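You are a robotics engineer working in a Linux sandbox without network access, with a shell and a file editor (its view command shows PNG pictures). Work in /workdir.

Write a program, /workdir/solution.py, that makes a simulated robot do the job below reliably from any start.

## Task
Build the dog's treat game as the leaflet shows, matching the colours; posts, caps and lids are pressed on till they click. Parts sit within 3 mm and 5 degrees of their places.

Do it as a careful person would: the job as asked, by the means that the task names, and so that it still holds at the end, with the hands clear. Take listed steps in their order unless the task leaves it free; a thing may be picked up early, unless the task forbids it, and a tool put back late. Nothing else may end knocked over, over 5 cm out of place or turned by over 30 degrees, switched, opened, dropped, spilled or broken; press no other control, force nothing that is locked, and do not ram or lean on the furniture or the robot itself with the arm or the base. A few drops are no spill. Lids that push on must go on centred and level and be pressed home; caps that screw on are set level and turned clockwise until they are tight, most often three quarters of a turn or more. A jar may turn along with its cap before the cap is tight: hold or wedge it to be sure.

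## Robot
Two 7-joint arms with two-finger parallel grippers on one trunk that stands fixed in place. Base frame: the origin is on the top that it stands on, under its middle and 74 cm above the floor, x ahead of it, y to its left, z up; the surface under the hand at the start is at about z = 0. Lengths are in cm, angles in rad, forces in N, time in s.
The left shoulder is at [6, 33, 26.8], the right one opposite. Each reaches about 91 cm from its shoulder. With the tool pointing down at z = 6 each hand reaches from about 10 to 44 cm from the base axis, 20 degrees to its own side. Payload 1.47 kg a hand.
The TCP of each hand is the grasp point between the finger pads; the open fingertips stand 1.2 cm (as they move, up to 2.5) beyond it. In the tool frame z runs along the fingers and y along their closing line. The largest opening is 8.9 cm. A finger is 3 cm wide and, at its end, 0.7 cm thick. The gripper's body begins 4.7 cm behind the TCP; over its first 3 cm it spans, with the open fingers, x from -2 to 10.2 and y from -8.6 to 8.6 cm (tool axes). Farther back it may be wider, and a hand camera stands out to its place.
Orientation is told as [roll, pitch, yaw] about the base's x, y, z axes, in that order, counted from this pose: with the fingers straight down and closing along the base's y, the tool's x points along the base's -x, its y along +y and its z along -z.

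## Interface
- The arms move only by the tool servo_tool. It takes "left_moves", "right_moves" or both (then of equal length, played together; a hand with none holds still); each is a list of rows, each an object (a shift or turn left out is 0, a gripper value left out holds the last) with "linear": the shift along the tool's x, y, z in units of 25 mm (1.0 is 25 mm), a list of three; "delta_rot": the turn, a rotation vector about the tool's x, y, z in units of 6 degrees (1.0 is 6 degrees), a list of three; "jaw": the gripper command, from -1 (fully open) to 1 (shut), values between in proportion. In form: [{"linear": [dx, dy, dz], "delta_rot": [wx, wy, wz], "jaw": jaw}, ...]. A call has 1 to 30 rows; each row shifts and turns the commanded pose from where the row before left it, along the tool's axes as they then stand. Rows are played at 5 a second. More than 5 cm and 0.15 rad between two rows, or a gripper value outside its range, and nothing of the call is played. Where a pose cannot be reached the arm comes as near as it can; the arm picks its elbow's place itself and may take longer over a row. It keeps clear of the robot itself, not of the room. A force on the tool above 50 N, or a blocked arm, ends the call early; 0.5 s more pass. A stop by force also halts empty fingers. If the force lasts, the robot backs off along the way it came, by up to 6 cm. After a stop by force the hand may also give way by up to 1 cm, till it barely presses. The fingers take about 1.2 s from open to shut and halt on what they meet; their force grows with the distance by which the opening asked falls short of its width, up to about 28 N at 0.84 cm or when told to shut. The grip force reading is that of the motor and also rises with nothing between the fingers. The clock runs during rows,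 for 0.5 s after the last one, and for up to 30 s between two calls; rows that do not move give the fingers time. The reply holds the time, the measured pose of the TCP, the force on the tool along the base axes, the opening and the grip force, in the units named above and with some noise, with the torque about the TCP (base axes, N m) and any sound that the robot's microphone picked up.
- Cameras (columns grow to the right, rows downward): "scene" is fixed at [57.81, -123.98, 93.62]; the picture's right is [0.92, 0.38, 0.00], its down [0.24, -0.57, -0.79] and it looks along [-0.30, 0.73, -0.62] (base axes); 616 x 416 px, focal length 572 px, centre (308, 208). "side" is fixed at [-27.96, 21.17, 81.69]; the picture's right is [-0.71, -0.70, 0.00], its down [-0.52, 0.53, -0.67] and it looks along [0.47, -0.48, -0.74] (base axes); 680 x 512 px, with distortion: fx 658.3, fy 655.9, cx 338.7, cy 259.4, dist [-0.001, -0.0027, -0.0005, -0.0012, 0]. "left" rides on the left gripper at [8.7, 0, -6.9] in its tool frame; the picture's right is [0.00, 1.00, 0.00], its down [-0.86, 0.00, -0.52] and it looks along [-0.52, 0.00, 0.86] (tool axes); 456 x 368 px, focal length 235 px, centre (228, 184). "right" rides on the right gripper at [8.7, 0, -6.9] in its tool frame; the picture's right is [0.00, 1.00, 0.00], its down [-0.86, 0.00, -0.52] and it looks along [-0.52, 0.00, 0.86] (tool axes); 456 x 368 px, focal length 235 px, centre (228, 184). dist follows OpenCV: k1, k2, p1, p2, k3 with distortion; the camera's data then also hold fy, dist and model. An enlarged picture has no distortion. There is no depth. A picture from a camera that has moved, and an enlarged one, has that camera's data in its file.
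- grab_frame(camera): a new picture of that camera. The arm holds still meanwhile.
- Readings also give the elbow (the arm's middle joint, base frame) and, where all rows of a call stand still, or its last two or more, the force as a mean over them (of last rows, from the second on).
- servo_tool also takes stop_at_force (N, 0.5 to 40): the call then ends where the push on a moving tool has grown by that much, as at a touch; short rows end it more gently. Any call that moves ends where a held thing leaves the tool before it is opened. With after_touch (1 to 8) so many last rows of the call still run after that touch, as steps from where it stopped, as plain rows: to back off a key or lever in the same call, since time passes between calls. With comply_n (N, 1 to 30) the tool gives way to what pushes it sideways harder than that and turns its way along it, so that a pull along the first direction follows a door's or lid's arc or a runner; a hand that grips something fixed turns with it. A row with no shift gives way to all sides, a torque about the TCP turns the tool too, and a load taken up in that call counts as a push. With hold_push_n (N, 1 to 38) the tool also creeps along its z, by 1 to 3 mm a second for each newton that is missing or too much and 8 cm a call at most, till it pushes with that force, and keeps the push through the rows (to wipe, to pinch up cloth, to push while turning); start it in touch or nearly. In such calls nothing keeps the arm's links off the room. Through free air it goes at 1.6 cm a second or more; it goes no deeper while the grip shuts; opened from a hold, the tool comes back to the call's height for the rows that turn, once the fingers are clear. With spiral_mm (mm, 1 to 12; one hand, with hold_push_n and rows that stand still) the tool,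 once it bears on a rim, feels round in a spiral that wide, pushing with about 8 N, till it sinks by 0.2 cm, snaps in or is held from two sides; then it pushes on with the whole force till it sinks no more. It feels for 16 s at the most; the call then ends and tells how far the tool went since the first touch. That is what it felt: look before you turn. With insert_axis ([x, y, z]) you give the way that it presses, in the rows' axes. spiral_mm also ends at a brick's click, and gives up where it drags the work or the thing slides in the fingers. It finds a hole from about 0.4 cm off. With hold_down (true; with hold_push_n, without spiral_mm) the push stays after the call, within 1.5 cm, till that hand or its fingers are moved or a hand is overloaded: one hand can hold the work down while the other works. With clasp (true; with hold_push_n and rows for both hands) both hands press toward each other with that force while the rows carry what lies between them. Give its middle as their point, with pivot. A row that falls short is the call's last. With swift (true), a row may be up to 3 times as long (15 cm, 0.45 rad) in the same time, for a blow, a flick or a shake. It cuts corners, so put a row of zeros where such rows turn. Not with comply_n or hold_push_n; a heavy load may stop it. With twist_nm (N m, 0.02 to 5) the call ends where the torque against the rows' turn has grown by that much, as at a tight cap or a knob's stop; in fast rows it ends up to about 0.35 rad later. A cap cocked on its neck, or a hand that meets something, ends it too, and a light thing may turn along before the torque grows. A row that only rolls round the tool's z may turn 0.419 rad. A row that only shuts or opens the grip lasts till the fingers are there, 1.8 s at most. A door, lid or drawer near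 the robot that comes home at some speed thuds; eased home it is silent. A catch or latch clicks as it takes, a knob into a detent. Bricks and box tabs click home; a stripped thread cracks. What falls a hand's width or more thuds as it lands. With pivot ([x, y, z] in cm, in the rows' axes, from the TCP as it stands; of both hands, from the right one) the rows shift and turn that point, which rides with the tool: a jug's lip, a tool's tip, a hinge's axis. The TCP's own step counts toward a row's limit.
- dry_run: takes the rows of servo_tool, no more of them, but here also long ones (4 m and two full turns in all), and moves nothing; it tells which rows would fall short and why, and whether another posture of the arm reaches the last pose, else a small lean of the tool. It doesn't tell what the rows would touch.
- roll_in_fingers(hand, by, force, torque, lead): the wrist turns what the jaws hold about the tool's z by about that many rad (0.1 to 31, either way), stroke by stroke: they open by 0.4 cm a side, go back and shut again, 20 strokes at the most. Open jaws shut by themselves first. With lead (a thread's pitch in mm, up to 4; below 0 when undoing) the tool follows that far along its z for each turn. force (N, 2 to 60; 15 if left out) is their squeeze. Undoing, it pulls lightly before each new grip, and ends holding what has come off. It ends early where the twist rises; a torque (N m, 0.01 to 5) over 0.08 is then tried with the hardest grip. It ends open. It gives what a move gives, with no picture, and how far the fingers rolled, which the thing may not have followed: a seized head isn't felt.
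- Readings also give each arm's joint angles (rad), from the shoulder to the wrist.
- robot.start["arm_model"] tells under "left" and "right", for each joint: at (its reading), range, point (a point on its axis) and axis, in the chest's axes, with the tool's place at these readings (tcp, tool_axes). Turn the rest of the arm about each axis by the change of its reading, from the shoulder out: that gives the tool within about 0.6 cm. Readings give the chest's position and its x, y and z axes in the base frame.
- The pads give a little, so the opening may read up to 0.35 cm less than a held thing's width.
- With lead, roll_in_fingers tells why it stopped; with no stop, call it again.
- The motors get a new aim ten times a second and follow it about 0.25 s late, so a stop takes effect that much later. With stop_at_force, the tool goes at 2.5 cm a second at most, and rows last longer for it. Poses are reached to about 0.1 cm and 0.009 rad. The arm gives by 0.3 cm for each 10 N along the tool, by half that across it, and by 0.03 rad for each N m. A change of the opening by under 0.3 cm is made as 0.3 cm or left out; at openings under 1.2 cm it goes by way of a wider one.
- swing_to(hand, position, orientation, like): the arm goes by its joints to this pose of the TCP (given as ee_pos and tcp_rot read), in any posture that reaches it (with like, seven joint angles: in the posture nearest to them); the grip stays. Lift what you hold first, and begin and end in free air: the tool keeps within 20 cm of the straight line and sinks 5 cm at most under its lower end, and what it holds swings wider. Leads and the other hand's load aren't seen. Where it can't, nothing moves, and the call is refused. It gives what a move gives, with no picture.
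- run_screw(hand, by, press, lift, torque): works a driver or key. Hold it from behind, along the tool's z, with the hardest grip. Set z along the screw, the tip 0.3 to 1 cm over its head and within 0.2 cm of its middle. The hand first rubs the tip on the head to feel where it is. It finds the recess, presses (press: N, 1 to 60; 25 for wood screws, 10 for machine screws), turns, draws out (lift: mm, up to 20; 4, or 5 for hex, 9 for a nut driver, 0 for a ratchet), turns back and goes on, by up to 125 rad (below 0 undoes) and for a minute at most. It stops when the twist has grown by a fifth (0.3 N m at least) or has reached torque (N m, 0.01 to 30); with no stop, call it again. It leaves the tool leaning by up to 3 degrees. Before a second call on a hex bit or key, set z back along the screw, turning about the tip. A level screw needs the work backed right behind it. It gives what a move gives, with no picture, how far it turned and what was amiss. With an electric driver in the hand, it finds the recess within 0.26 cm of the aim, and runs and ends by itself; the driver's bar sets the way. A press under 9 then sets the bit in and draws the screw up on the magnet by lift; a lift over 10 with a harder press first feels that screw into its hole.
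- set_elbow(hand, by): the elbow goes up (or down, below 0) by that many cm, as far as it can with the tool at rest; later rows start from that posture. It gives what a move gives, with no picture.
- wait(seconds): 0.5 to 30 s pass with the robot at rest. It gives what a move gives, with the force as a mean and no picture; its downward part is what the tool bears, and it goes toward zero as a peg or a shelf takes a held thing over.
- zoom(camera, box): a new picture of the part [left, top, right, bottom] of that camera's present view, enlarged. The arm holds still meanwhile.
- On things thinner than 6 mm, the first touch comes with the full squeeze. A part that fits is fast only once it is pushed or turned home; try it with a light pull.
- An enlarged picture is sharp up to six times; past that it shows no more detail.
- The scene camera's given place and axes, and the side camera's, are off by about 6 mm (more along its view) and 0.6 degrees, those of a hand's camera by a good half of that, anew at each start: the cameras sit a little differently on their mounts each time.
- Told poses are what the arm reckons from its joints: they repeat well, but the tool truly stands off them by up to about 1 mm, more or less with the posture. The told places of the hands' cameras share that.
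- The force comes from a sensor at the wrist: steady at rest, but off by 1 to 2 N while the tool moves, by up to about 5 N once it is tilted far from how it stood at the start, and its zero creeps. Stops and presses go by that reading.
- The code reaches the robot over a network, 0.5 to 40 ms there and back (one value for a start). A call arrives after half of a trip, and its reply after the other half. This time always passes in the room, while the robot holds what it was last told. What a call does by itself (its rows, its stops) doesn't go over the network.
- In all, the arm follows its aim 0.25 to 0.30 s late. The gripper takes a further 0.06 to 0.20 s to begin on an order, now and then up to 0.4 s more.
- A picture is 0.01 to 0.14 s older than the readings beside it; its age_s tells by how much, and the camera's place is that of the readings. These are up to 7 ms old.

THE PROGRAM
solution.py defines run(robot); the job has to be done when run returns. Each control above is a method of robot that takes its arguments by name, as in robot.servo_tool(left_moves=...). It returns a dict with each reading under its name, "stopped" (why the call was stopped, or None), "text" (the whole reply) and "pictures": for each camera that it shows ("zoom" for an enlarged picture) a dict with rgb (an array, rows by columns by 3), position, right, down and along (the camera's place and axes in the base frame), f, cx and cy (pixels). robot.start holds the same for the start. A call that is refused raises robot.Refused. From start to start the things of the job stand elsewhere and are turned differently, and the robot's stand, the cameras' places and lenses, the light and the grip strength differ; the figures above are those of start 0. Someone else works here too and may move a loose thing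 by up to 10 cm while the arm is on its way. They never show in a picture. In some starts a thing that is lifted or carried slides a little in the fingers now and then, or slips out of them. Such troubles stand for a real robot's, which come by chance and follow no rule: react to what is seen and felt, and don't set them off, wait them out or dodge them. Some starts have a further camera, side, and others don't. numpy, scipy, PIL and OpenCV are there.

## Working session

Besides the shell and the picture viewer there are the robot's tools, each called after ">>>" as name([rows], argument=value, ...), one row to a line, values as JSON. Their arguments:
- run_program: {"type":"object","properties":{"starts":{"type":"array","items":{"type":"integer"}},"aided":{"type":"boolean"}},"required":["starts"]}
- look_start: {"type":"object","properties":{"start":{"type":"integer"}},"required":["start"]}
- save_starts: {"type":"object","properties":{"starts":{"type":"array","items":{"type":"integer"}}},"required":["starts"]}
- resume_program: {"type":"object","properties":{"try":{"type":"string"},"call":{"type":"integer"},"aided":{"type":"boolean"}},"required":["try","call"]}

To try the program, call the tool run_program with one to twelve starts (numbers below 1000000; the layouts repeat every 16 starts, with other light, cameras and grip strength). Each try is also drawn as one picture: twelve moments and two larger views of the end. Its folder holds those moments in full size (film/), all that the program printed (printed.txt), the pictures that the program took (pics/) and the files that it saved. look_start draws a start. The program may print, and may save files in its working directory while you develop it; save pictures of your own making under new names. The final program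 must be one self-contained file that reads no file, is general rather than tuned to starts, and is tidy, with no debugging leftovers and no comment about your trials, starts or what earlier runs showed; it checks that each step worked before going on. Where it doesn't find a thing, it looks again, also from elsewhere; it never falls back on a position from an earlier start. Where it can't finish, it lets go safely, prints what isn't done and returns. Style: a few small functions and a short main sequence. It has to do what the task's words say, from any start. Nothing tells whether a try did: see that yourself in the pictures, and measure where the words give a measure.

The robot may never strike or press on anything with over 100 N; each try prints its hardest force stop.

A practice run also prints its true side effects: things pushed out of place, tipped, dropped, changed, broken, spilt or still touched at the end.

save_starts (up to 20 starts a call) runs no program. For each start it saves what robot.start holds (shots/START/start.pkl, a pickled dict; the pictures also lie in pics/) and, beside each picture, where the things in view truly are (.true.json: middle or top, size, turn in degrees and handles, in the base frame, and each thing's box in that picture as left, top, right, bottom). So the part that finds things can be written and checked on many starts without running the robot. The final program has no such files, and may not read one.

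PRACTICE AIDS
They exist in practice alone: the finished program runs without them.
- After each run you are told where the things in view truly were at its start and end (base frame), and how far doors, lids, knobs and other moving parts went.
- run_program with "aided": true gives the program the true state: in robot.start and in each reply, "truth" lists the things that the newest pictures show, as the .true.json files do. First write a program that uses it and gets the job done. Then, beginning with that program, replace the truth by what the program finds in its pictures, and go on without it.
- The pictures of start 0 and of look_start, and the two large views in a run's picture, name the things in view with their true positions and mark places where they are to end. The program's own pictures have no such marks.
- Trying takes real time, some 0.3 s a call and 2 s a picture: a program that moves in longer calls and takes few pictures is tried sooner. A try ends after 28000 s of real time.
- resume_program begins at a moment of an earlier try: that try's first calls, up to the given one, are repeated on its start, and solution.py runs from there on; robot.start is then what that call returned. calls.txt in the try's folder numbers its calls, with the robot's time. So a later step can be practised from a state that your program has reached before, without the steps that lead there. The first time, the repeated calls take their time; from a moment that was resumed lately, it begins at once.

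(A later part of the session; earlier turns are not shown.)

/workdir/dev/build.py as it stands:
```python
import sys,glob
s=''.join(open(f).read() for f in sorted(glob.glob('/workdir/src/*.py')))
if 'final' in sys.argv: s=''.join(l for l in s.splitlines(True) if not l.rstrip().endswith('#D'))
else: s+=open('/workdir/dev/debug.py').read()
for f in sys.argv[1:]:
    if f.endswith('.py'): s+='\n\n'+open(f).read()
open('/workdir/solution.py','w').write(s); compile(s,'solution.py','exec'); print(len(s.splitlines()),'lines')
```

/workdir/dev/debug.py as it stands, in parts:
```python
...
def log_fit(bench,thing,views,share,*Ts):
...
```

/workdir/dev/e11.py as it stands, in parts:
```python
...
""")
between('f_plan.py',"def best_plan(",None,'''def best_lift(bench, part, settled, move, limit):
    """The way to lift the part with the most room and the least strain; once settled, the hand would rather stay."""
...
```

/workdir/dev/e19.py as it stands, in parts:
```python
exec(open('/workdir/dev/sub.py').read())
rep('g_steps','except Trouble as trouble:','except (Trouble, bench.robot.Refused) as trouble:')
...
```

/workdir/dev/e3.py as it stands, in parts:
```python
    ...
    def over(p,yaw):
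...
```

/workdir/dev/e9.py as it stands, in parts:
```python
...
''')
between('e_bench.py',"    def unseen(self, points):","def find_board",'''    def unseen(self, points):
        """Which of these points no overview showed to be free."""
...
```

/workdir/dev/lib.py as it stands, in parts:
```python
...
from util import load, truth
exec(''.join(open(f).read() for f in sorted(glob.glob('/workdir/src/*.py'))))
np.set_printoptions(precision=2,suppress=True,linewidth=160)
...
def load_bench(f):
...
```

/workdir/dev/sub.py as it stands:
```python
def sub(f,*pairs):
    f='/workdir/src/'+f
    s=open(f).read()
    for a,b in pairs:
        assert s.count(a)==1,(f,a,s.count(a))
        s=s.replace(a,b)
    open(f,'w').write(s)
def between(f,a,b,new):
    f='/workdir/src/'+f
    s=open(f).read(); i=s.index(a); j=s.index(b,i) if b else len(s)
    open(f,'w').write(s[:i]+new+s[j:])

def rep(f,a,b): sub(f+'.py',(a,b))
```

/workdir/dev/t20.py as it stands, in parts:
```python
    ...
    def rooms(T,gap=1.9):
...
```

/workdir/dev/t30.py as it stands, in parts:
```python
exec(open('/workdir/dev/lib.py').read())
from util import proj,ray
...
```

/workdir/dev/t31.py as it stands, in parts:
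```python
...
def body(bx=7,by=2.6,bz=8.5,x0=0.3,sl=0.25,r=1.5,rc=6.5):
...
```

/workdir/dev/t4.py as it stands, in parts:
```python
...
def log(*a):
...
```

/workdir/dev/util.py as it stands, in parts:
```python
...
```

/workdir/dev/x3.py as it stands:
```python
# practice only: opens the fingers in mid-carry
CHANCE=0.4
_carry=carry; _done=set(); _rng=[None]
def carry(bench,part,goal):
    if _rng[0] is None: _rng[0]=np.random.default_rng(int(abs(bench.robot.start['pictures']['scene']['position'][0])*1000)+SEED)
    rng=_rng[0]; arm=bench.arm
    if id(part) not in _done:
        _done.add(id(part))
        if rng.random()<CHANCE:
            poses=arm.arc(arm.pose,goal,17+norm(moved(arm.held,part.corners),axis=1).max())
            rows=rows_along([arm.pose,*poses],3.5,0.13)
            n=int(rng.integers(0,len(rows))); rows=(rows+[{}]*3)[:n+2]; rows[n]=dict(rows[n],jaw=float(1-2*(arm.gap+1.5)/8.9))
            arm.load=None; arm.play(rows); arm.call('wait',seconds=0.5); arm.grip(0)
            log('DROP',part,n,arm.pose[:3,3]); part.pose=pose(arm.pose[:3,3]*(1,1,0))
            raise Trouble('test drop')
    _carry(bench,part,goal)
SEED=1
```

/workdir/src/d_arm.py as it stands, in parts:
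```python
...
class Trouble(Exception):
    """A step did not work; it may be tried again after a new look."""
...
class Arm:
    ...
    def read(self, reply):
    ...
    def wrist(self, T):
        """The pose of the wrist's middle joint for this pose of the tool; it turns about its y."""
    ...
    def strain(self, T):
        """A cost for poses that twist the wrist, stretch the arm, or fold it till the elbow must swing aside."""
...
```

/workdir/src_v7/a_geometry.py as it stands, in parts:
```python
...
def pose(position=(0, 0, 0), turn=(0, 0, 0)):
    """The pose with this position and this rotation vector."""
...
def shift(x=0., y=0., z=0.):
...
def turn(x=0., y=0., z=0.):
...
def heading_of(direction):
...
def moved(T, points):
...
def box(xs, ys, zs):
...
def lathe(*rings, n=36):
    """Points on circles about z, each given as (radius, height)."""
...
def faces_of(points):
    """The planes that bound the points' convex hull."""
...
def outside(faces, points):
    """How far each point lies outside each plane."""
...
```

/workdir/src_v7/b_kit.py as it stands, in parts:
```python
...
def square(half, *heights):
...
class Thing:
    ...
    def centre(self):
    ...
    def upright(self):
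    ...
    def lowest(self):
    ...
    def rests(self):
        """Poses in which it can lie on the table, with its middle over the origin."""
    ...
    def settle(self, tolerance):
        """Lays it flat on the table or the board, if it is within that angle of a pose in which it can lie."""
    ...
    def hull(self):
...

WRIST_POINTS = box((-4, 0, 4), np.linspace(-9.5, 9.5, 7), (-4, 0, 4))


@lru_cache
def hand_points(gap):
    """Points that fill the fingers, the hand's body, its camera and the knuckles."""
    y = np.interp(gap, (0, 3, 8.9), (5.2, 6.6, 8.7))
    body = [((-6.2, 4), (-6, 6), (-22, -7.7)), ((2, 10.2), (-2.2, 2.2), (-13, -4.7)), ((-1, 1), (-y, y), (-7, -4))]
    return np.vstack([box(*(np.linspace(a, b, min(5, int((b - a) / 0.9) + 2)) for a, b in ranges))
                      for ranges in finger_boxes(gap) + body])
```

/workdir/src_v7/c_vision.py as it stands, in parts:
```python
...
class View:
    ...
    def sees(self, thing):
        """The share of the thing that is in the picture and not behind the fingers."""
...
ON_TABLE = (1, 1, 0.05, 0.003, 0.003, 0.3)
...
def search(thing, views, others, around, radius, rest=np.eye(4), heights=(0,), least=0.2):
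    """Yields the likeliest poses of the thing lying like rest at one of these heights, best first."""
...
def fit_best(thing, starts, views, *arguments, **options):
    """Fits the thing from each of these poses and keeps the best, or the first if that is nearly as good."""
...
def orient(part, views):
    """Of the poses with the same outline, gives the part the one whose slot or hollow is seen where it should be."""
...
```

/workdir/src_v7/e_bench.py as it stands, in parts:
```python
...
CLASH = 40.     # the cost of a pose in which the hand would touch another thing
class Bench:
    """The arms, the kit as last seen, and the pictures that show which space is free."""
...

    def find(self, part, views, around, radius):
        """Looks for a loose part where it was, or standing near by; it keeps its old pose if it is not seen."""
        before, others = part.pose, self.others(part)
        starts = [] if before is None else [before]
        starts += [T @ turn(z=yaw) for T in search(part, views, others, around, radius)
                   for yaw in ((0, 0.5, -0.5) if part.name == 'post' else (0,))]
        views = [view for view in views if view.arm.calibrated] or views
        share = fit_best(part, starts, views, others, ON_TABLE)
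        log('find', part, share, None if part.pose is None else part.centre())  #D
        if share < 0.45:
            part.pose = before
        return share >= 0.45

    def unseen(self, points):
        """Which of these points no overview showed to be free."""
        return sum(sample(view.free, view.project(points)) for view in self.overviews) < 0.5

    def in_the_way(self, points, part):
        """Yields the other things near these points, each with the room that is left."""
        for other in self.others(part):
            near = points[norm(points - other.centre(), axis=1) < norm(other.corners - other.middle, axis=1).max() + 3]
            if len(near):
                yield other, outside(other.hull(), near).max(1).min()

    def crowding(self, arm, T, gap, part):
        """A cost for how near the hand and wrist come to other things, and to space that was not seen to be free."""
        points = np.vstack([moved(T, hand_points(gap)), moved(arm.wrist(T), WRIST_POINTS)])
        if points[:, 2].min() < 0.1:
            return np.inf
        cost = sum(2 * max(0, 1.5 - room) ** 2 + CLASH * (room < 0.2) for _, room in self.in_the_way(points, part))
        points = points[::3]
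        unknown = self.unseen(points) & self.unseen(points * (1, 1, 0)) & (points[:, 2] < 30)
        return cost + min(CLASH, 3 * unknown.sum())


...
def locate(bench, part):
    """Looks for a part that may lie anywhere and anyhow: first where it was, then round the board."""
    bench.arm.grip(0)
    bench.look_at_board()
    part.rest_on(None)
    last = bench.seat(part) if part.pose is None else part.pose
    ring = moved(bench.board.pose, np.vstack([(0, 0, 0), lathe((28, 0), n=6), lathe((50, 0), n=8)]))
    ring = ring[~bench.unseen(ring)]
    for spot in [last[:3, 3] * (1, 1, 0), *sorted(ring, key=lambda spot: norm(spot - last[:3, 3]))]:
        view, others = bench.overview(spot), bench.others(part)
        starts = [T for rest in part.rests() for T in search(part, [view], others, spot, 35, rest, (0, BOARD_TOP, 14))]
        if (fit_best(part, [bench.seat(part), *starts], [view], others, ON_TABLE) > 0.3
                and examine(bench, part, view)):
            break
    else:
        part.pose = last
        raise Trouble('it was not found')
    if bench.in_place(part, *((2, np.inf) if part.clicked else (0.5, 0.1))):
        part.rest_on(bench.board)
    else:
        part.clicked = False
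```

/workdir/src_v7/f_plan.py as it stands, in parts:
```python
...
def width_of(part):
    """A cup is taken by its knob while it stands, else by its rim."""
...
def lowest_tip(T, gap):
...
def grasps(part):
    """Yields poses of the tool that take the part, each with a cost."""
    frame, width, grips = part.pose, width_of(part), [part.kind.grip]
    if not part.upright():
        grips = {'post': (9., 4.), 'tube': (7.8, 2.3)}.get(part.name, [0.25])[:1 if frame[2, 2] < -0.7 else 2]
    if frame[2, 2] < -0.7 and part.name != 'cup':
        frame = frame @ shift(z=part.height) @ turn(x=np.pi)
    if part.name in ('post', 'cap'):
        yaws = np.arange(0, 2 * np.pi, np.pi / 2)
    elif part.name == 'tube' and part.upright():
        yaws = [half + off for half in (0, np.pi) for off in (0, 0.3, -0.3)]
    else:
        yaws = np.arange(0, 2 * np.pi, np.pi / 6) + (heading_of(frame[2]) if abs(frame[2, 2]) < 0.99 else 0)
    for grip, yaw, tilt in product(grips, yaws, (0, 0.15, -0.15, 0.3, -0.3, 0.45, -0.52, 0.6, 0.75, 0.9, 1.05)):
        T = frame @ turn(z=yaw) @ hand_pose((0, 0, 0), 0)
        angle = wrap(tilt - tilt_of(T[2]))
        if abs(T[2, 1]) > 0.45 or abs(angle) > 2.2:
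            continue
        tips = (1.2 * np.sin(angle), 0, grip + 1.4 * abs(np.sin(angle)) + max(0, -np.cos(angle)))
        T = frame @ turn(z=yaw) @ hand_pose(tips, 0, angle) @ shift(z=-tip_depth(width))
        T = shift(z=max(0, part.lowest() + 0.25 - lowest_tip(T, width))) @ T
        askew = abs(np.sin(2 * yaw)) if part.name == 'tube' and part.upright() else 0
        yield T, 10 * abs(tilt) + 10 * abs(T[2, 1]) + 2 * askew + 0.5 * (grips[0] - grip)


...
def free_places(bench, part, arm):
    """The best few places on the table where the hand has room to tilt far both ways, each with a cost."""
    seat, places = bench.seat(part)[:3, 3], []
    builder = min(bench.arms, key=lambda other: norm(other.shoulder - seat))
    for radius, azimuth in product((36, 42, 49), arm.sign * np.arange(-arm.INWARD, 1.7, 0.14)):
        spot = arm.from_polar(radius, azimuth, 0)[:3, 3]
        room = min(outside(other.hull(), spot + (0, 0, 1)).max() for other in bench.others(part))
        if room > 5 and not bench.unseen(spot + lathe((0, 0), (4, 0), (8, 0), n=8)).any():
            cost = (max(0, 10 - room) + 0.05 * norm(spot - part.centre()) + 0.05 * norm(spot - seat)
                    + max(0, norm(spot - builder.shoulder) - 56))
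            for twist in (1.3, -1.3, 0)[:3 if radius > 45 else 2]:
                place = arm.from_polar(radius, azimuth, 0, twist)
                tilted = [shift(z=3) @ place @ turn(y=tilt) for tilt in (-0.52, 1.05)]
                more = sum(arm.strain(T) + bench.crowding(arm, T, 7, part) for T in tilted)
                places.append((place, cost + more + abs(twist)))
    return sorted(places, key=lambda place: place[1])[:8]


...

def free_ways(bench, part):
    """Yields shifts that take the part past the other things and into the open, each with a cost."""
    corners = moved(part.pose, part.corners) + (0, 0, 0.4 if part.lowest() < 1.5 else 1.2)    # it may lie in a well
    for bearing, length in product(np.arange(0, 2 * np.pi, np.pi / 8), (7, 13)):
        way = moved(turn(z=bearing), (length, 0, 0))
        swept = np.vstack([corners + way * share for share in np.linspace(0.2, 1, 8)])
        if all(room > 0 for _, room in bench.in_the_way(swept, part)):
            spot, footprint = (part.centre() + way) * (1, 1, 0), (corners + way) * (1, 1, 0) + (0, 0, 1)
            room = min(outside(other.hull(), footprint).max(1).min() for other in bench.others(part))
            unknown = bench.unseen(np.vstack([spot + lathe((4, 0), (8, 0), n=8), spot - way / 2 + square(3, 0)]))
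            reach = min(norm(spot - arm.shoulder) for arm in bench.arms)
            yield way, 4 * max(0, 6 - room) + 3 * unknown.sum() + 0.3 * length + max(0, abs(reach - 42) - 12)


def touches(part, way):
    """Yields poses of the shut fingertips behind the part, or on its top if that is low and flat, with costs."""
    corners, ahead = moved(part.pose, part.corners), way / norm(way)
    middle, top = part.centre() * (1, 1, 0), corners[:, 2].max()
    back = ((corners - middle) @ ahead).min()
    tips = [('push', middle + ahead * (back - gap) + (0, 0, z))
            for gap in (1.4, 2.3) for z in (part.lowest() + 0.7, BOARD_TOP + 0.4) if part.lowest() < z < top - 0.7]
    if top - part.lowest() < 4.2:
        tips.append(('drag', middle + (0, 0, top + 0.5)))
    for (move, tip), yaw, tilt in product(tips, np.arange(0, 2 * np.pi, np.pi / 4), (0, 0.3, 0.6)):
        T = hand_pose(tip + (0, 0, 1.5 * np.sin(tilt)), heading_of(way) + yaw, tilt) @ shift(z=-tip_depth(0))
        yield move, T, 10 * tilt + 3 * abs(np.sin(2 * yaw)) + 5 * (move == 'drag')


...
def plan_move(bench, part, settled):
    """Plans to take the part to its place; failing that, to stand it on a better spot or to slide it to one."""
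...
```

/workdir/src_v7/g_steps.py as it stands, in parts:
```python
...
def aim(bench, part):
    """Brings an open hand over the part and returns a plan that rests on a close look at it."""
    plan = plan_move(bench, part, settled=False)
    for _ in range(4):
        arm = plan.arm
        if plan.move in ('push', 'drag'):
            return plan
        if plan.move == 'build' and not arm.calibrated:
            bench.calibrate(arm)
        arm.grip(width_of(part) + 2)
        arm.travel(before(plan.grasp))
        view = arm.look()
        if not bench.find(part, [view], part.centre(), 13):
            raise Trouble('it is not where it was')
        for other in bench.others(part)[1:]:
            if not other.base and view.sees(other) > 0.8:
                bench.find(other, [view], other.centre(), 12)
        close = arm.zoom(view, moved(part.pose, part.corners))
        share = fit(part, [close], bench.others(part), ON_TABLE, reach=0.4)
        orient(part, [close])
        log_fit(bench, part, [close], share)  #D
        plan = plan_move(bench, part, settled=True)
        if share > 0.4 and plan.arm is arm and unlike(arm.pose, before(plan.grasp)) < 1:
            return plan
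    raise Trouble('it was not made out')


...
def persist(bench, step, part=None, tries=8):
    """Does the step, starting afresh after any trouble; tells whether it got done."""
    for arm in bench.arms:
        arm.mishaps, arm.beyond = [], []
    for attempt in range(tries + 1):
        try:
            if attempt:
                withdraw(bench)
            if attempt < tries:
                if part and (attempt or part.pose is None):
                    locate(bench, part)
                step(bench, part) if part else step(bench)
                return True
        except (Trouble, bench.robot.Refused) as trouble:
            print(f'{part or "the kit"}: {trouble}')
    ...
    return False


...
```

```bash
cd /workdir && (python3 dev/t4.py 0 1 2 3 4 5 6 7 > dev/o_a.txt & python3 dev/t4.py 8 9 10 11 12 13 14 15 > dev/o_b.txt; wait; cat dev/o_a.txt dev/o_b.txt > dev/o_old.txt)
python3 - <<'EOF'
exec(open('/workdir/dev/sub.py').read())
rep('b_kit', """WRIST_POINTS = box((-4, 0, 4), np.linspace(-9.5, 9.5, 7), (-4, 0, 4))
""", """WRIST_POINTS = box((-4, 0, 4), np.linspace(-9.5, 9.5, 7), (-4, 0, 4))

# The robot's fixed body: the foot, plate and leaning pole of its trunk, and the columns of its arms.
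BODY = [faces_of(points) for points in (
    lathe((5.1, 0), (5.1, 3), n=12), box((-13, 7), (-2.6, 2.6), (3, 8.3)),
    moved(shift(0.3, 0, 8) @ turn(y=-0.245), lathe((1.5, 0), (1.5, 80), n=8)),
    *[lathe((6.4, 0), (4, 30), n=12) + (6, y, 0) for y in (33, -33)])]


def room_to_body(points):
    return min(outside(faces, points).max(1).min() for faces in BODY)
""")
between('e_bench.py', "    def in_the_way(self", "        points = points[::3]", '''    def rooms(self, points, part, within=3):
        """Yields the room that is left between these points and each other thing near them."""
        for other in self.others(part):
            radius = norm(other.corners - other.middle, axis=1).max()
            near = points[norm(points - other.centre(), axis=1) < radius + within]
            if len(near):
                yield outside(other.hull(), near).max(1).min()

    def room(self, points, part):
        """The room between these points and the nearest other thing, or the robot's body."""
        return min([room_to_body(points), *self.rooms(points, part, within=10)])

    def crowding(self, arm, T, gap, part):
        """A cost for how near the hand and wrist come to other things, and to space that was not seen to be free."""
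        points = np.vstack([moved(T, hand_points(gap)), moved(arm.wrist(T), WRIST_POINTS)])
        if points[:, 2].min() < 0.1:
            return np.inf
        cost = sum(2 * max(0, 1.5 - room) ** 2 + CLASH * (room < 0.2) for room in self.rooms(points, part))
        cost += 3 * max(0, 1.5 - room_to_body(points)) ** 2
''')
rep('f_plan', """        room = min(outside(other.hull(), spot + (0, 0, 1)).max() for other in bench.others(part))
""", """        room = bench.room(spot + [(0, 0, 1)], part)
""")
rep('f_plan', "T = shift(z=max(0, part.lowest() + 0.25 - lowest_tip(T, width))) @ T", "T = shift(z=max(0, part.lowest() + 0.25 - lowest_tip(T, width))) @ T")
between('f_plan.py', "def free_ways(", "def touches(", '''def free_ways(bench, part):
    """Yields shifts that take the part past the other things to where a hand can grip it, each with a cost."""
    corners = moved(part.pose, part.corners) + (0, 0, 0.4 if part.lowest() < 1.5 else 1.2)    # it may lie in a well
    plain = [(T, cost) for T, cost in grasps(part) if cost < 5]
    for bearing, length in product(np.arange(0, 2 * np.pi, np.pi / 8), (3.5, 7, 13)):
        way = moved(turn(z=bearing), (length, 0, 0))
        if bench.room(np.vstack([corners + way * share for share in np.linspace(0.2, 1, 8)]), part) > 0:
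            spot, footprint = (part.centre() + way) * (1, 1, 0), (corners + way) * (1, 1, 0) + (0, 0, 1)
            unknown = bench.unseen(np.vstack([spot + lathe((4, 0), (8, 0), n=8), spot - way / 2 + square(3, 0)]))
            there = [(shift(*way) @ T, cost) for T, cost in plain]
            taking = min([CLASH] + [cost + arm.strain(T) + bench.crowding(arm, T, width_of(part) + 2, part)
                                    for (T, cost), arm in product(there, bench.arms) if arm.strain(T) < CLASH])
            yield way, taking + 4 * max(0, 6 - bench.room(footprint, part)) + 3 * unknown.sum() + 0.3 * length


''')
rep('g_steps', """        for other in bench.others(part)[1:]:
            if not other.base and view.sees(other) > 0.8:
                bench.find(other, [view], other.centre(), 12)
""", """        bench.update_others(part, view)
""")
rep('g_steps', """        orient(part, [close])
        log_fit(bench, part, [close], share)  #D
""", """        orient(part, [close])
        part.settle(0.12)
        log_fit(bench, part, [close], share)  #D
""")
rep('g_steps', "if part and (attempt or part.pose is None):", "if part and (attempt or part.pose is None or not part.upright()):")
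between('e_bench.py', "    def find(self", "    def unseen(", '''    def find(self, part, views, around, radius, rests=(np.eye(4),)):
        """Looks for a loose part where it was, or near by in one of these rests; else it keeps its old pose."""
        before, others = part.pose, self.others(part)
        starts = [] if before is None else [before]
        starts += [T @ turn(z=yaw) for rest in rests for T in search(part, views, others, around, radius, rest)
                   for yaw in ((0, 0.5, -0.5) if part.name == 'post' and T[2, 2] > 0.9 else (0,))]
        views = [view for view in views if view.arm.calibrated] or views
        share = fit_best(part, starts, views, others, ON_TABLE)
        log('find', part, share, None if part.pose is None else part.centre())  #D
        if share < 0.45:
            part.pose = before
        return share >= 0.45

    def update_others(self, part, view):
        """Notes where the other loose parts in this view are now; they may have been moved or knocked over."""
        for other in self.others(part)[1:]:
            if not other.base and view.sees(other) > 0.8 and not self.find(other, [view], other.centre(), 12):
                self.find(other, [view], other.centre(), 18, other.rests())

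''')
rep('e_bench', """    else:
        part.pose = last
        raise Trouble('it was not found')
""", """    else:
        part.pose = last
        raise Trouble('it was not found')
    bench.update_others(part, view)
""")
EOF
(python3 dev/t4.py 0 1 2 3 4 5 6 7 > dev/o_a.txt & python3 dev/t4.py 8 9 10 11 12 13 14 15 > dev/o_b.txt; wait; cat dev/o_a.txt dev/o_b.txt > dev/o_new.txt); paste -d'\n' dev/o_old.txt dev/o_new.txt
```

```text
0  cupg/r:6(t0.00,w2.1) cupg/r:7(t0.60,w1.5) 8s
0  cupg/r:6(t0.00,w2.1) cupg/r:7(t0.60,w1.5) 9s
1  cupg/r:3(t0.00,w2.4) 4s
1  cupg/r:3(t0.00,w2.4) 5s
2 * tubep/r:4(t0.30,w1.1) cupg/r:4(t0.00,w2.1) cupg/r:5(t0.00,w-2.4) 7s
2 * tubep/r:4(t0.30,w1.1) cupg/r:4(t0.00,w2.1) cupg/r:5(t0.00,w-2.4) 8s
3 * postr/l:5(t0.00,w0.7) posty/l:6(t0.45,w0.8) postb/l:0(t0.00,w0.9) tubep/l:0(t0.00,w0.7) tubep/l:6(t0.45,w0.9) capr/l:3(t0.00,w0.7) capy/l:7(t0.45,w0.8) capb/l:3(t0.00,w0.9) lido/l:4(t0.15,w0.7) lido/l:25stand(t0.60,w1.3) cupg/l:1(t0.00,w1.5) cupg/l:2(t0.00,w1.6) cupg/l:2(t0.00,w1.7) 3s
3 * postr/l:5(t0.00,w0.7) posty/l:6(t0.45,w0.8) postb/l:0(t0.00,w0.9) tubep/l:0(t0.00,w0.7) tubep/l:6(t0.45,w0.9) capr/l:3(t0.00,w0.7) capy/l:7(t0.45,w0.8) capb/l:3(t0.00,w0.9) lido/l:4(t0.15,w0.7) lido/l:25stand(t0.60,w1.3) cupg/l:1(t0.00,w1.5) cupg/l:2(t0.00,w1.6) cupg/l:2(t0.00,w1.7) 3s
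4  cupg/r:8(t0.75,w-1.4) cupg/r:6(t0.00,w-2.1) 9s
4  cupg/r:8(t0.75,w-1.4) cupg/r:6(t0.00,w-2.1) 12s
5  cupg/r:3(t0.00,w-2.5) 4s
5  cupg/r:3(t0.00,w-2.5) 4s
6  tubep/r:3(t0.30,w1.2) 4s
6  tubep/r:3(t0.30,w1.2) 5s
7 * cupg/r:4(t0.30,w1.3) cupg/r:13(t0.90,w-1.7) 6s
7 * cupg/r:4(t0.30,w1.3) cupg/r:13(t0.90,w-1.7) 9s
8  cupg/r:3(t0.00,w2.5) 4s
8  cupg/r:3(t0.00,w2.5) 4s
9 * cupg/r:3(t0.00,w-2.4) 5s
9 * cupg/r:3(t0.00,w-2.4) 6s
10 * cupg/r:7(t0.60,w-1.5) cupg/r:7(t0.60,w1.7) 9s
10 * cupg/r:7(t0.60,w-1.5) cupg/r:7(t0.60,w1.7) 11s
11  4s
11  5s
12 * tubep/r:5(t0.30,w-1.6) cupg/r:8(t0.60,w-1.5) cupg/r:7(t0.60,w1.6) 9s
12 * tubep/r:5(t0.30,w-1.6) cupg/r:8(t0.60,w-1.5) cupg/r:7(t0.60,w1.6) 11s
13 * cupg/r:5(t0.00,w1.8) cupg/r:9(t0.75,w1.5) 9s
13 * cupg/r:5(t0.00,w1.8) cupg/r:9(t0.75,w1.5) 13s
14 * cupg/r:7(t0.60,w-1.6) cupg/r:9(t0.75,w1.7) 8s
14 * cupg/r:7(t0.60,w-1.6) cupg/r:9(t0.75,w1.7) 10s
15  cupg/r:4(t0.00,w2.4) 4s
15  cupg/r:4(t0.00,w2.4) 5s
```

```bash
cd /workdir && cat runs/040_*/log.txt runs/037_*/log.txt 2>/dev/null | grep "^find" | awk '{s=($2=="tube")?$3:$4; n[$2=="tube"?"tube":$3]++; if (s<0.45) f[$2=="tube"?"tube":$3]++; else if (s<0.6) g[$2=="tube"?"tube":$3]++} END {for (k in n) print k, n[k], "below .45:", f[k]+0, " .45-.6:", g[k]+0}'
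cat > dev/t32.py <<'EOF'
# offline recovery simulation: a lying post near the mast; follow slides till a lift is planned
import sys,glob
src=sys.argv[1]
exec(open('/workdir/dev/lib.py').read().replace("/workdir/src/",f"/workdir/{src}/"))
B=[faces_of(points) for points in (lathe((5.1,0),(5.1,3),n=12),box((-13,7),(-2.6,2.6),(3,8.3)),moved(shift(0.3,0,8)@turn(y=-0.245),lathe((1.5,0),(1.5,80),n=8)),*[lathe((6.4,0),(4,30),n=12)+(6,y,0) for y in (33,-33)])]
rb=lambda P:min(outside(f,P).max(1).min() for f in B)
def log(*a):
    global last; last=a
cur={}
def reaches(s,poses):
    cur['n']+=1
    return all(rb(np.vstack([moved(T,hand_points(3)),moved(s.wrist(T),WRIST_POINTS)]))>-0.6 for T in poses)
Arm.reaches=reaches; Arm.arc=lambda s,a,g,h:[g]; Arm.park=lambda s,c:setattr(s,'parked',True)
for k in range(int(sys.argv[2]),int(sys.argv[3])):
    rng=np.random.default_rng(k)
    b,_,_=load_bench('runs/042_start5010/trouble2.pkl'); t0=time.time()
    for a in b.arms: a.mishaps=[]; a.pose=np.eye(4)
    p=b.parts[0]
    for q in b.parts[1:3]: q.pose=None
    for q in (b.parts[1],p):
        while True:
            q.pose=pose((rng.uniform(0,18),rng.uniform(-22,14),0),(0,0,rng.uniform(0,6.28)))@q.rests()[1]
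            P=moved(q.pose,box((-1.5,1.5),(-1.5,1.5),np.linspace(0,12,13)))
            if rb(P)>0 and all(outside(o.hull(),P).max(1).min()>0 for o in b.others(q)) and P[:,0].min()>-4: break
    out=[f'{p.centre()[:2].round()} {np.degrees(heading_of(p.pose[:,2])):.0f}']; cur['n']=0
    for step in range(5):
        try: pl=plan_move(b,p,False)
        except Trouble: out.append('FAIL'); break
        out.append(f'{pl.move}{pl.arm.side[0]}:{pl.total:.0f}')
        if pl.move in('build','stand'): break
        way=(pl.release-pl.grasp)[:3,3]; pl.arm.mishaps.append(pl.grasp); p.pose=shift(*way)@p.pose; out.append(str(p.centre()[:2].round()))
    print(k,*out,f"dry {cur['n']} {time.time()-t0:.0f}s",flush=True)
EOF
(timeout 560 python3 dev/t32.py src_v7 0 30 > dev/o_a.txt & timeout 560 python3 dev/t32.py src 0 30 > dev/o_b.txt; wait); paste -d'|' dev/o_a.txt <(cut -d']' -f2- dev/o_b.txt) | sed -E 's/ +/ /g; s/\. / /g; s/\.\]/]/g'
```

```text
cap 149 below .45: 1  .45-.6: 1
lid 103 below .45: 1  .45-.6: 1
tube 52 below .45: 0  .45-.6: 2
cup 130 below .45: 0  .45-.6: 0
post 88 below .45: 1  .45-.6: 1
0 [11 4] 106 dragr:56 [23 -1] dragr:30 [23 6] dragl:27 [18 11] standl:29 dry 8 16s| 106 pushl:48 [8 6] standr:38 dry 4 5s
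1 [ 17 -11] 62 standl:67 dry 1 3s| 62 dragr:70 [16 -8] standl:20 dry 2 4s
2 [ 3 -20] 9 standl:29 dry 1 0s| 9 standl:29 dry 1 1s
3 [ 9 -16] 174 standr:56 dry 1 2s| 174 standr:56 dry 1 5s
4 [ 14 -16] -136 standl:65 dry 1 0s| -136 standl:65 dry 1 1s
5 [ 5 -20] 48 pushr:61 [ -2 -20] standr:56 dry 2 8s| 48 pushr:69 [ 2 -19] standr:40 dry 2 4s
6 [ 7 14] 138 standr:26 dry 1 1s| 138 standr:26 dry 1 1s
7 [ 4 -11] -136 pushr:54 [ -1 -16] standl:57 dry 4 15s| -136 pushr:82 [ -1 -16] standl:57 dry 2 17s
8 [14 9] 51 standl:17 dry 1 1s| 51 standl:17 dry 1 1s
9 [14 4] -121 standl:35 dry 1 1s| -121 standl:35 dry 1 1s
10 [12 8] 63 standr:18 dry 1 1s| 63 standr:18 dry 1 1s
11 [ 1 -17] -109 standl:118 dry 3 1s| -109 standl:118 dry 1 1s
12 [ 3 -9] -7 standl:58 dry 1 6s| -7 standl:58 dry 1 10s
13 [ 5 -19] -109 standr:75 dry 1 4s| -109 standr:75 dry 1 5s
14 [15 1] 107 standr:49 dry 3 1s| 107 standr:46 dry 1 1s
15 [ 13 -10] 74 standl:63 dry 1 0s| 74 standl:64 dry 1 1s
16 [16 9] -74 standl:30 dry 1 1s| -74 standl:30 dry 1 1s
17 [ 7 -14] 49 standr:55 dry 1 4s| 49 standr:55 dry 1 7s
18 [12 -1] 81 standr:57 dry 1 6s| 81 pushr:79 [10 -4] dragr:67 [15 0] standr:20 dry 3 11s
19 [14 -3] 22 standl:39 dry 1 1s| 22 standl:39 dry 1 1s
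20 [ 5 -19] -71 pushr:58 [ -1 -17] standl:72 dry 2 8s| -71 pushr:88 [ -1 -17] standl:72 dry 2 13s
21 [ 8 -18] -105 standr:74 dry 1 4s| -105 pushr:76 [ 5 -15] standr:66 dry 2 4s
22 [12 -5] -95 standr:67 dry 1 0s| -95 dragr:76 [17 -1] standr:58 dry 2 3s
23 [ 4 -14] 168 standr:56 dry 1 6s| 168 standr:56 dry 1 9s
24 [ 16 -19] 177 standl:64 dry 1 0s| 177 standl:64 dry 1 0s
25 [ 7 -22] -21 standr:102 dry 1 1s| -21 standr:115 dry 1 1s
26 [13 7] 107 standl:31 dry 1 0s| 107 standl:31 dry 1 1s
27 [ 6 12] -166 standl:39 dry 1 1s| -166 standl:40 dry 1 1s
28 [16 12] 102 standl:29 dry 1 0s| 102 standl:29 dry 1 1s
29 [ 7 -8] -82 standl:70 dry 1 3s| -82 standl:75 dry 1 4s
```

```bash
cd /workdir && python3 - <<'EOF'
exec(open('/workdir/dev/sub.py').read())
rep('f_plan', """            yield way, taking + 4 * max(0, 6 - bench.room(footprint, part)) + 3 * unknown.sum() + 0.3 * length
""", """            cramped = 4 * max(0, 6 - bench.room(footprint, part)) + 3 * max(0, 10 - room_to_body(footprint))
            yield way, taking + cramped + 3 * unknown.sum() + 0.3 * length
""")
EOF
sed -e 's/^CHANCE=0.4/CHANCE=1/; s/n=int(rng.integers(0,len(rows)))/n=int(rng.integers(0,max(2,len(rows)*0.5)))/' dev/x3.py > dev/x12.py && cat >> dev/x12.py <<'EOF'
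def run(robot):
    bench = Bench(robot)
    persist(bench, survey, tries=3)
    print('posts done:', all(persist(bench, build_in, part) for part in bench.parts[:3]))
EOF
python3 dev/build.py dev/x12.py
```

```text
1519 lines
```

>>> run_program(starts=[2,13,14,10,9,4], aided=true)

```text
start 2: the program ran to its end; ended at 689 s after 436 calls; force stops 0; side effects: yellow post was dropped, not set down; red post was dropped, not set down; blue post was dropped, not set down; picture: runs/049_start2/film.png
truly, at the start (base frame, cm): treat game board middle [27.7, -22.5, 1.4], turned -83.0 degrees; green cup middle [22.9, -48.0, 2.3], turned 89.0 degrees; green cup middle [40.2, -56.3, 2.3], turned 123.0 degrees; green cup middle [34.4, -65.0, 2.3], turned 92.0 degrees; treat tube middle [14.2, -46.1, 5.0], turned -98.0 degrees; treat tube middle [17.2, -61.5, 5.0], turned -114.0 degrees; red post middle [8.6, 5.0, 6.0], turned -65.0 degrees; red post cap middle [26.1, 14.6, 1.0], turned -114.0 degrees; yellow post middle [12.9, -5.1, 6.0], turned -69.0 degrees; yellow post cap middle [25.6, 7.9, 1.0], turned -66.0 degrees; blue post middle [9.9, -11.3, 6.0], turned -129.0 degrees; blue post cap middle [18.9, -0.9, 1.0], turned -62.0 degrees; orange lid middle [30.9, -1.8, 0.8], turned 94.0 degrees; orange lid middle [35.7, 13.8, 0.8], turned 70.0 degrees; leaflet middle [56.6, -22.7, 13.3], turned -97.0 degrees
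truly, at the end (base frame, cm): treat game board middle [27.7, -22.4, 1.4], turned -83.0 degrees; green cup middle [22.9, -48.0, 2.3], turned 89.0 degrees; green cup middle [40.2, -56.3, 2.3], turned 123.0 degrees; green cup middle [34.4, -65.0, 2.3], turned 92.0 degrees; treat tube middle [14.2, -46.1, 5.0], turned -98.0 degrees; treat tube middle [17.2, -61.5, 5.0], turned -114.0 degrees; red post middle [30.4, -12.3, 6.9], turned 97.0 degrees; red post cap middle [27.4, 14.3, 1.0], turned -99.0 degrees; yellow post middle [31.7, -21.9, 6.9], turned 97.0 degrees; yellow post cap middle [25.6, 7.9, 1.0], turned -66.0 degrees; blue post middle [32.9, -31.4, 6.9], turned 97.0 degrees; blue post cap middle [18.9, -0.7, 1.0], turned -61.0 degrees; orange lid middle [30.9, -1.8, 0.8], turned 94.0 degrees; orange lid middle [35.7, 13.8, 0.8], turned 70.0 degrees; leaflet middle [56.6, -22.7, 13.3], turned -97.0 degrees
red post: test drop
yellow post: test drop
blue post: test drop
posts done: True

start 13: the program ran to its end; ended at 1833 s after 1023 calls; force stops 0; side effects: none; picture: runs/049_start13/film.png
truly, at the start (base frame, cm): treat game board middle [25.8, -22.1, 1.4], turned -92.0 degrees; green cup middle [36.2, -43.4, 2.3], turned 86.0 degrees; green cup middle [31.0, -56.7, 2.3], turned 86.0 degrees; green cup middle [30.9, -68.7, 2.3], turned 93.0 degrees; treat tube middle [19.6, -45.2, 5.0], turned -87.0 degrees; treat tube middle [22.0, -57.2, 5.0], turned -82.0 degrees; red post middle [8.4, 6.3, 6.0], turned -56.0 degrees; red post cap middle [17.0, 7.8, 1.0], turned -98.0 degrees; yellow post middle [9.1, -7.3, 6.0], turned -124.0 degrees; yellow post cap middle [20.1, -3.2, 1.0], turned -94.0 degrees; blue post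 middle [8.5, -15.0, 6.0], turned -67.0 degrees; blue post cap middle [29.9, 1.0, 1.0], turned -88.0 degrees; orange lid middle [41.3, 2.3, 0.8], turned 72.0 degrees; orange lid middle [40.3, 10.6, 0.8], turned 64.0 degrees; leaflet middle [55.0, -24.6, 13.3], turned -81.0 degrees
truly, at the end (base frame, cm): treat game board middle [25.8, -22.1, 1.4], turned -92.0 degrees; green cup middle [36.2, -43.4, 2.3], turned 86.0 degrees; green cup middle [31.0, -56.7, 2.3], turned 86.0 degrees; green cup middle [30.9, -68.7, 2.3], turned 93.0 degrees; treat tube middle [19.6, -45.2, 5.0], turned -87.0 degrees; treat tube middle [22.0, -57.2, 5.0], turned -82.0 degrees; red post middle [30.1, -12.6, 6.9], turned 88.0 degrees; red post cap middle [20.9, 9.8, 1.0], turned -86.0 degrees; yellow post middle [6.1, 0.1, 1.5], turned -179.0 degrees; yellow post cap middle [21.8, -2.5, 1.0], turned -73.0 degrees; blue post middle [8.5, -15.0, 6.0], turned -67.0 degrees; blue post cap middle [29.9, 1.0, 1.0], turned -88.0 degrees; orange lid middle [41.3, 2.3, 0.8], turned 72.0 degrees; orange lid middle [40.3, 10.6, 0.8], turned 64.0 degrees
red post: test drop
yellow post: test drop
yellow post: the right hand fell short of its aim
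yellow post: it did not stand up
yellow post: it did not stand up
yellow post: it is not where it was
yellow post: it is not where it was
yellow post: it is not where it was
yellow post: it is not where it was
posts done: False

start 14: the program ran to its end; ended at 462 s after 296 calls; force stops 0; side effects: red post is still touched; picture: runs/049_start14/film.png
truly, at the start (base frame, cm): treat game board middle [24.0, -26.5, 1.4], turned -92.0 degrees; green cup middle [38.2, -35.4, 2.3], turned 62.0 degrees; green cup middle [39.3, -44.3, 2.3], turned 94.0 degrees; green cup middle [33.6, -66.3, 2.3], turned 117.0 degrees; treat tube middle [16.7, -48.6, 5.0], turned -58.0 degrees; treat tube middle [14.0, -62.6, 5.0], turned -85.0 degrees; red post middle [12.4, 9.9, 6.0], turned -83.0 degrees; red post cap middle [21.5, 11.0, 1.0], turned -113.0 degrees; yellow post middle [9.3, -6.2, 6.0], turned -61.0 degrees; yellow post cap middle [41.3, -6.8, 1.0], turned -77.0 degrees; blue post middle [15.0, -7.2, 6.0], turned -61.0 degrees; blue post cap middle [22.6, -6.9, 1.0], turned -103.0 degrees; orange lid middle [37.5, 2.9, 0.8], turned 98.0 degrees; orange lid middle [46.2, 9.8, 0.8], turned 105.0 degrees; leaflet middle [59.2, -32.8, 13.3], turned -83.0 degrees
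truly, at the end (base frame, cm): treat game board middle [24.0, -26.5, 1.4], turned -92.0 degrees; green cup middle [38.2, -35.4, 2.3], turned 62.0 degrees; green cup middle [39.3, -44.3, 2.3], turned 94.0 degrees; green cup middle [33.6, -66.3, 2.3], turned 117.0 degrees; treat tube middle [16.7, -48.6, 5.0], turned -58.0 degrees; treat tube middle [14.0, -62.6, 5.0], turned -85.0 degrees; red post middle [8.0, 5.5, 4.0], turned -38.0 degrees; red post cap middle [21.5, 11.0, 1.0], turned -113.0 degrees; yellow post middle [9.3, -6.2, 6.0], turned -61.0 degrees; yellow post cap middle [41.3, -6.8, 1.0], turned -77.0 degrees; blue post middle [15.0, -7.2, 6.0], turned -61.0 degrees; blue post cap middle [22.6, -6.9, 1.0], turned -103.0 degrees; orange lid middle [37.5, 2.9, 0.8], turned 98.0 degrees; orange lid middle [46.2, 9.8, 0.8], turned 105.0 degrees
red post: test drop
red post: it is not where it was
red post: it is not where it was
red post: it was not made out
red post: it is not where it was
red post: it is not where it was
red post: it is not where it was
red post: it is not where it was
posts done: False

start 10: the program ran to its end; ended at 713 s after 473 calls; force stops 0; side effects: none; picture: runs/049_start10/film.png
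truly, at the start (base frame, cm): treat game board middle [23.7, -23.0, 1.4], turned -81.0 degrees; green cup middle [29.2, -43.3, 2.3], turned 101.0 degrees; green cup middle [35.5, -56.5, 2.3], turned 71.0 degrees; green cup middle [30.6, -66.9, 2.3], turned 81.0 degrees; treat tube middle [18.5, -46.7, 5.0], turned -70.0 degrees; treat tube middle [21.7, -64.3, 5.0], turned -118.0 degrees; red post middle [17.4, 15.8, 6.0], turned -114.0 degrees; red post cap middle [15.8, 6.2, 1.0], turned -51.0 degrees; yellow post middle [8.7, 2.8, 6.0], turned -57.0 degrees; yellow post cap middle [24.3, 4.5, 1.0], turned -85.0 degrees; blue post middle [12.5, -3.2, 6.0], turned -115.0 degrees; blue post cap middle [20.0, -1.6, 1.0], turned -84.0 degrees; orange lid middle [43.5, -0.8, 0.8], turned 98.0 degrees; orange lid middle [26.5, 14.3, 0.8], turned 107.0 degrees; leaflet middle [62.0, -23.5, 13.3], turned -98.0 degrees
truly, at the end (base frame, cm): treat game board middle [23.8, -23.0, 1.4], turned -80.0 degrees; green cup middle [29.2, -43.3, 2.3], turned 101.0 degrees; green cup middle [35.5, -56.5, 2.3], turned 71.0 degrees; green cup middle [30.6, -66.9, 2.3], turned 81.0 degrees; treat tube middle [18.5, -46.7, 5.0], turned -70.0 degrees; treat tube middle [21.7, -64.3, 5.0], turned -118.0 degrees; red post middle [26.1, -12.8, 6.9], turned -80.0 degrees; red post cap middle [12.9, 12.5, 1.0], turned -82.0 degrees; yellow post middle [27.7, -22.3, 6.9], turned 100.0 degrees; yellow post cap middle [30.9, 11.2, 1.0], turned -80.0 degrees; blue post middle [29.3, -31.7, 6.9], turned -81.0 degrees; blue post cap middle [19.1, -0.8, 1.0], turned -68.0 degrees; orange lid middle [43.5, -0.8, 0.8], turned 98.0 degrees; orange lid middle [26.6, 20.4, 0.8], turned 126.0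 degrees; leaflet middle [62.0, -23.5, 13.3], turned -98.0 degrees
red post: test drop
yellow post: test drop
yellow post: the left hand fell short of its aim
yellow post: it slipped out of the fingers
blue post: test drop
posts done: True

start 9: the program ran to its end; ended at 648 s after 409 calls; force stops 0; side effects: none; picture: runs/049_start9/film.png
truly, at the start (base frame, cm): treat game board middle [30.5, -23.7, 1.4], turned -65.0 degrees; green cup middle [35.3, -45.9, 2.3], turned 59.0 degrees; green cup middle [42.7, -54.3, 2.3], turned 80.0 degrees; green cup middle [40.4, -64.8, 2.3], turned 73.0 degrees; treat tube middle [20.0, -48.1, 5.0], turned -56.0 degrees; treat tube middle [21.4, -62.2, 5.0], turned -77.0 degrees; red post middle [9.9, 0.2, 6.0], turned -96.0 degrees; red post cap middle [19.6, 15.5, 1.0], turned -74.0 degrees; yellow post middle [11.4, 5.5, 6.0], turned -101.0 degrees; yellow post cap middle [22.1, 9.0, 1.0], turned -86.0 degrees; blue post middle [11.4, -11.7, 6.0], turned -68.0 degrees; blue post cap middle [15.6, -2.6, 1.0], turned -88.0 degrees; orange lid middle [37.4, -0.4, 0.8], turned 92.0 degrees; orange lid middle [46.2, 1.2, 0.8], turned 77.0 degrees; leaflet middle [62.1, -24.0, 13.3], turned -90.0 degrees
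truly, at the end (base frame, cm): treat game board middle [30.6, -23.6, 1.4], turned -65.0 degrees; green cup middle [35.3, -45.9, 2.3], turned 59.0 degrees; green cup middle [42.7, -54.3, 2.3], turned 80.0 degrees; green cup middle [40.4, -64.8, 2.3], turned 73.0 degrees; treat tube middle [20.0, -48.1, 5.0], turned -56.0 degrees; treat tube middle [21.4, -62.2, 5.0], turned -77.0 degrees; red post middle [30.2, -13.2, 6.9], turned -65.0 degrees; red post cap middle [19.6, 15.5, 1.0], turned -73.0 degrees; yellow post middle [34.2, -22.0, 6.9], turned 115.0 degrees; yellow post cap middle [23.7, 13.0, 1.0], turned -148.0 degrees; blue post middle [38.2, -30.7, 6.9], turned -65.0 degrees; blue post cap middle [20.6, 5.5, 1.0], turned -91.0 degrees; orange lid middle [37.4, -0.4, 0.8], turned 92.0 degrees; orange lid middle [46.2, 1.2, 0.8], turned 77.0 degrees; leaflet middle [62.1, -24.0, 13.3], turned -90.0 degrees
red post: test drop
yellow post: test drop
blue post: test drop
posts done: True

start 4: the program ran to its end; ended at 881 s after 602 calls; force stops 0; side effects: blue post was dropped, not set down; red post was dropped, not set down; yellow post was dropped, not set down; picture: runs/049_start4/film.png
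truly, at the start (base frame, cm): treat game board middle [25.8, -26.7, 1.4], turned -81.0 degrees; green cup middle [37.3, -48.9, 2.3], turned 88.0 degrees; green cup middle [29.9, -55.5, 2.3], turned 114.0 degrees; green cup middle [24.7, -64.4, 2.3], turned 61.0 degrees; treat tube middle [17.4, -49.6, 5.0], turned -98.0 degrees; treat tube middle [14.2, -62.4, 5.0], turned -99.0 degrees; red post middle [12.4, 8.0, 6.0], turned -100.0 degrees; red post cap middle [17.8, 0.6, 1.0], turned -62.0 degrees; yellow post middle [10.2, -5.2, 6.0], turned -94.0 degrees; yellow post cap middle [16.3, -6.3, 1.0], turned -71.0 degrees; blue post middle [10.3, -10.4, 6.0], turned -86.0 degrees; blue post cap middle [34.3, -6.1, 1.0], turned -54.0 degrees; orange lid middle [27.3, 5.4, 0.8], turned 71.0 degrees; orange lid middle [39.3, 1.0, 0.8], turned 81.0 degrees; leaflet middle [57.6, -24.0, 13.3], turned -82.0 degrees
truly, at the end (base frame, cm): treat game board middle [25.8, -26.8, 1.4], turned -81.0 degrees; green cup middle [37.3, -48.9, 2.3], turned 88.0 degrees; green cup middle [29.9, -55.5, 2.3], turned 114.0 degrees; green cup middle [24.7, -64.4, 2.3], turned 61.0 degrees; treat tube middle [17.4, -49.6, 5.0], turned -98.0 degrees; treat tube middle [14.2, -62.4, 5.0], turned -99.0 degrees; red post middle [28.2, -16.7, 6.9], turned 99.0 degrees; red post cap middle [17.8, 0.6, 1.0], turned -62.0 degrees; yellow post middle [29.7, -26.2, 6.9], turned 99.0 degrees; yellow post cap middle [16.3, -6.3, 1.0], turned -71.0 degrees; blue post middle [31.3, -35.7, 6.9], turned 99.0 degrees; blue post cap middle [34.3, -6.1, 1.0], turned -54.0 degrees; orange lid middle [27.3, 5.4, 0.8], turned 71.0 degrees; orange lid middle [39.3, 1.0, 0.8], turned 81.0 degrees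; leaflet middle [57.6, -24.0, 13.3], turned -82.0 degrees
red post: test drop
yellow post: test drop
blue post: no hand can move it
blue post: no hand can move it
blue post: test drop
posts done: True
```

```bash
cd /workdir; for d in runs/049_*; do echo "## $d"; grep -E "DROP|TROUBLE|truth|^plan.*(stand|push|drag)|no reach" $d/log.txt | sed -E 's/ +/ /g; s/^plan [a-z]+ post (.).* ([0-9.]+) (stand|push|drag).*/\3\1:\2/; s/^no reach.*/x/; s/^ truth.*/seen/; s/^DROP ([a-z]+) post [0-9]+/\nDROP \1/; s/^TROUBLE [0-9]+ t=[0-9.]+ [a-z]+ post test drop//; s/^TROUBLE [0-9]+ t=[0-9.]+ /!/' | cut -c1-60 | tr '\n' ' ' | sed 's/  DROP/\n  DROP/g'; echo; done
```

```text
## runs/049_start10
 DROP red [22.13 8.74 28.58]  seen x x x standr:34.30 standr:24.30 standr:13.20 standr:3.57
  DROP yellow [21.43 -6.36 28.53]  seen x standl:33.68 !yellow post the left hand fell short of its aim seen standr:34.07 standr:21.04 standr:14.83 standr:4.83 !yellow post it slipped out of the fingers seen standr:16.08 standr:6.07
  DROP blue [ 24.72 -13.11 28.59]  seen standr:16.17 standr:5.35 
## runs/049_start13
 DROP red [ 8.29 6.17 28.57]  seen dragr:34.59 seen standr:33.70 standr:23.90 standr:15.42 standr:5.42 x
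  DROP yellow [12.26 -7.64 28.82]  seen x x x standr:40.69 x standl:42.95 x x x x x pushr:70.48 seen x standr:65.29 !yellow post the right hand fell short of its aim seen x pushl:64.05 seen standr:48.31 x x dragl:53.34 seen x x x x x x x x x x x pushl:100.83 seen x pushl:101.29 seen pushl:106.30 seen x pushr:105.08 seen !yellow post it did not stand up seen pushr:107.65 seen pushr:112.44 seen x pushl:116.85 seen x pushl:116.12 seen x x pushl:122.52 seen pushl:115.19 seen !yellow post it did not stand up seen pushl:115.95 seen x pushr:124.47 seen pushr:128.53 seen x x x x pushl:102.19 seen x x standr:50.73 x x x x pushl:134.52 seen x standl:55.18 !yellow post it is not where it was seen standl:55.17 !yellow post it is not where it was seen standl:55.06 !yellow post it is not where it was seen standl:55.28 !yellow post it is not where it was 
## runs/049_start14
x
  DROP red [12.45 9.92 25.81]  seen standl:21.27 !red post it is not where it was seen standl:28.95 !red post it is not where it was seen standl:16.52 standl:23.96 standl:16.71 standl:23.87 standl:16.37 !red post it was not made out seen standl:26.02 !red post it is not where it was seen standl:25.42 !red post it is not where it was seen standl:25.13 !red post it is not where it was seen standl:22.16 !red post it is not where it was 
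## runs/049_start2
 DROP red [12.29 3.74 28.64]  seen standl:32.98 standl:20.14 standl:11.31 standl:1.30
  DROP yellow [ 17.34 -10.66 28.58]  seen standl:34.66 standl:23.04 standl:11.72 standl:1.71 x
  DROP blue [ 23.15 -15.98 28.51]  seen standl:24.33 standl:11.26 
## runs/049_start4
 DROP red [17.51 4.01 28.61]  seen x x x x x x x standl:33.30 standl:20.27 standl:13.24 standl:3.29
  DROP yellow [10.32 -5.23 25.81]  seen standr:24.92 standr:11.94 seen x x x x x x x x x x x x x x x x !blue post no hand can move it seen x x x x x x x x x x !blue post no hand can move it seen x x x x x x x dragr:40.76 seen standr:35.19 standr:25.10
  DROP blue [ 11. -15.01 24.28]  seen x x standl:40.98 standl:28.26 standl:16.64 standl:6.38 
## runs/049_start9
 DROP red [ 9.98 0.17 22.86]  seen dragr:32.87 seen dragr:32.42 seen standr:17.87 standr:7.79
  DROP yellow [21.8 -0.27 28.57]  seen standr:20.61 standr:10.44
  DROP blue [ 13.88 -11.74 28.61]  seen standr:23.21 standr:13.24 
```

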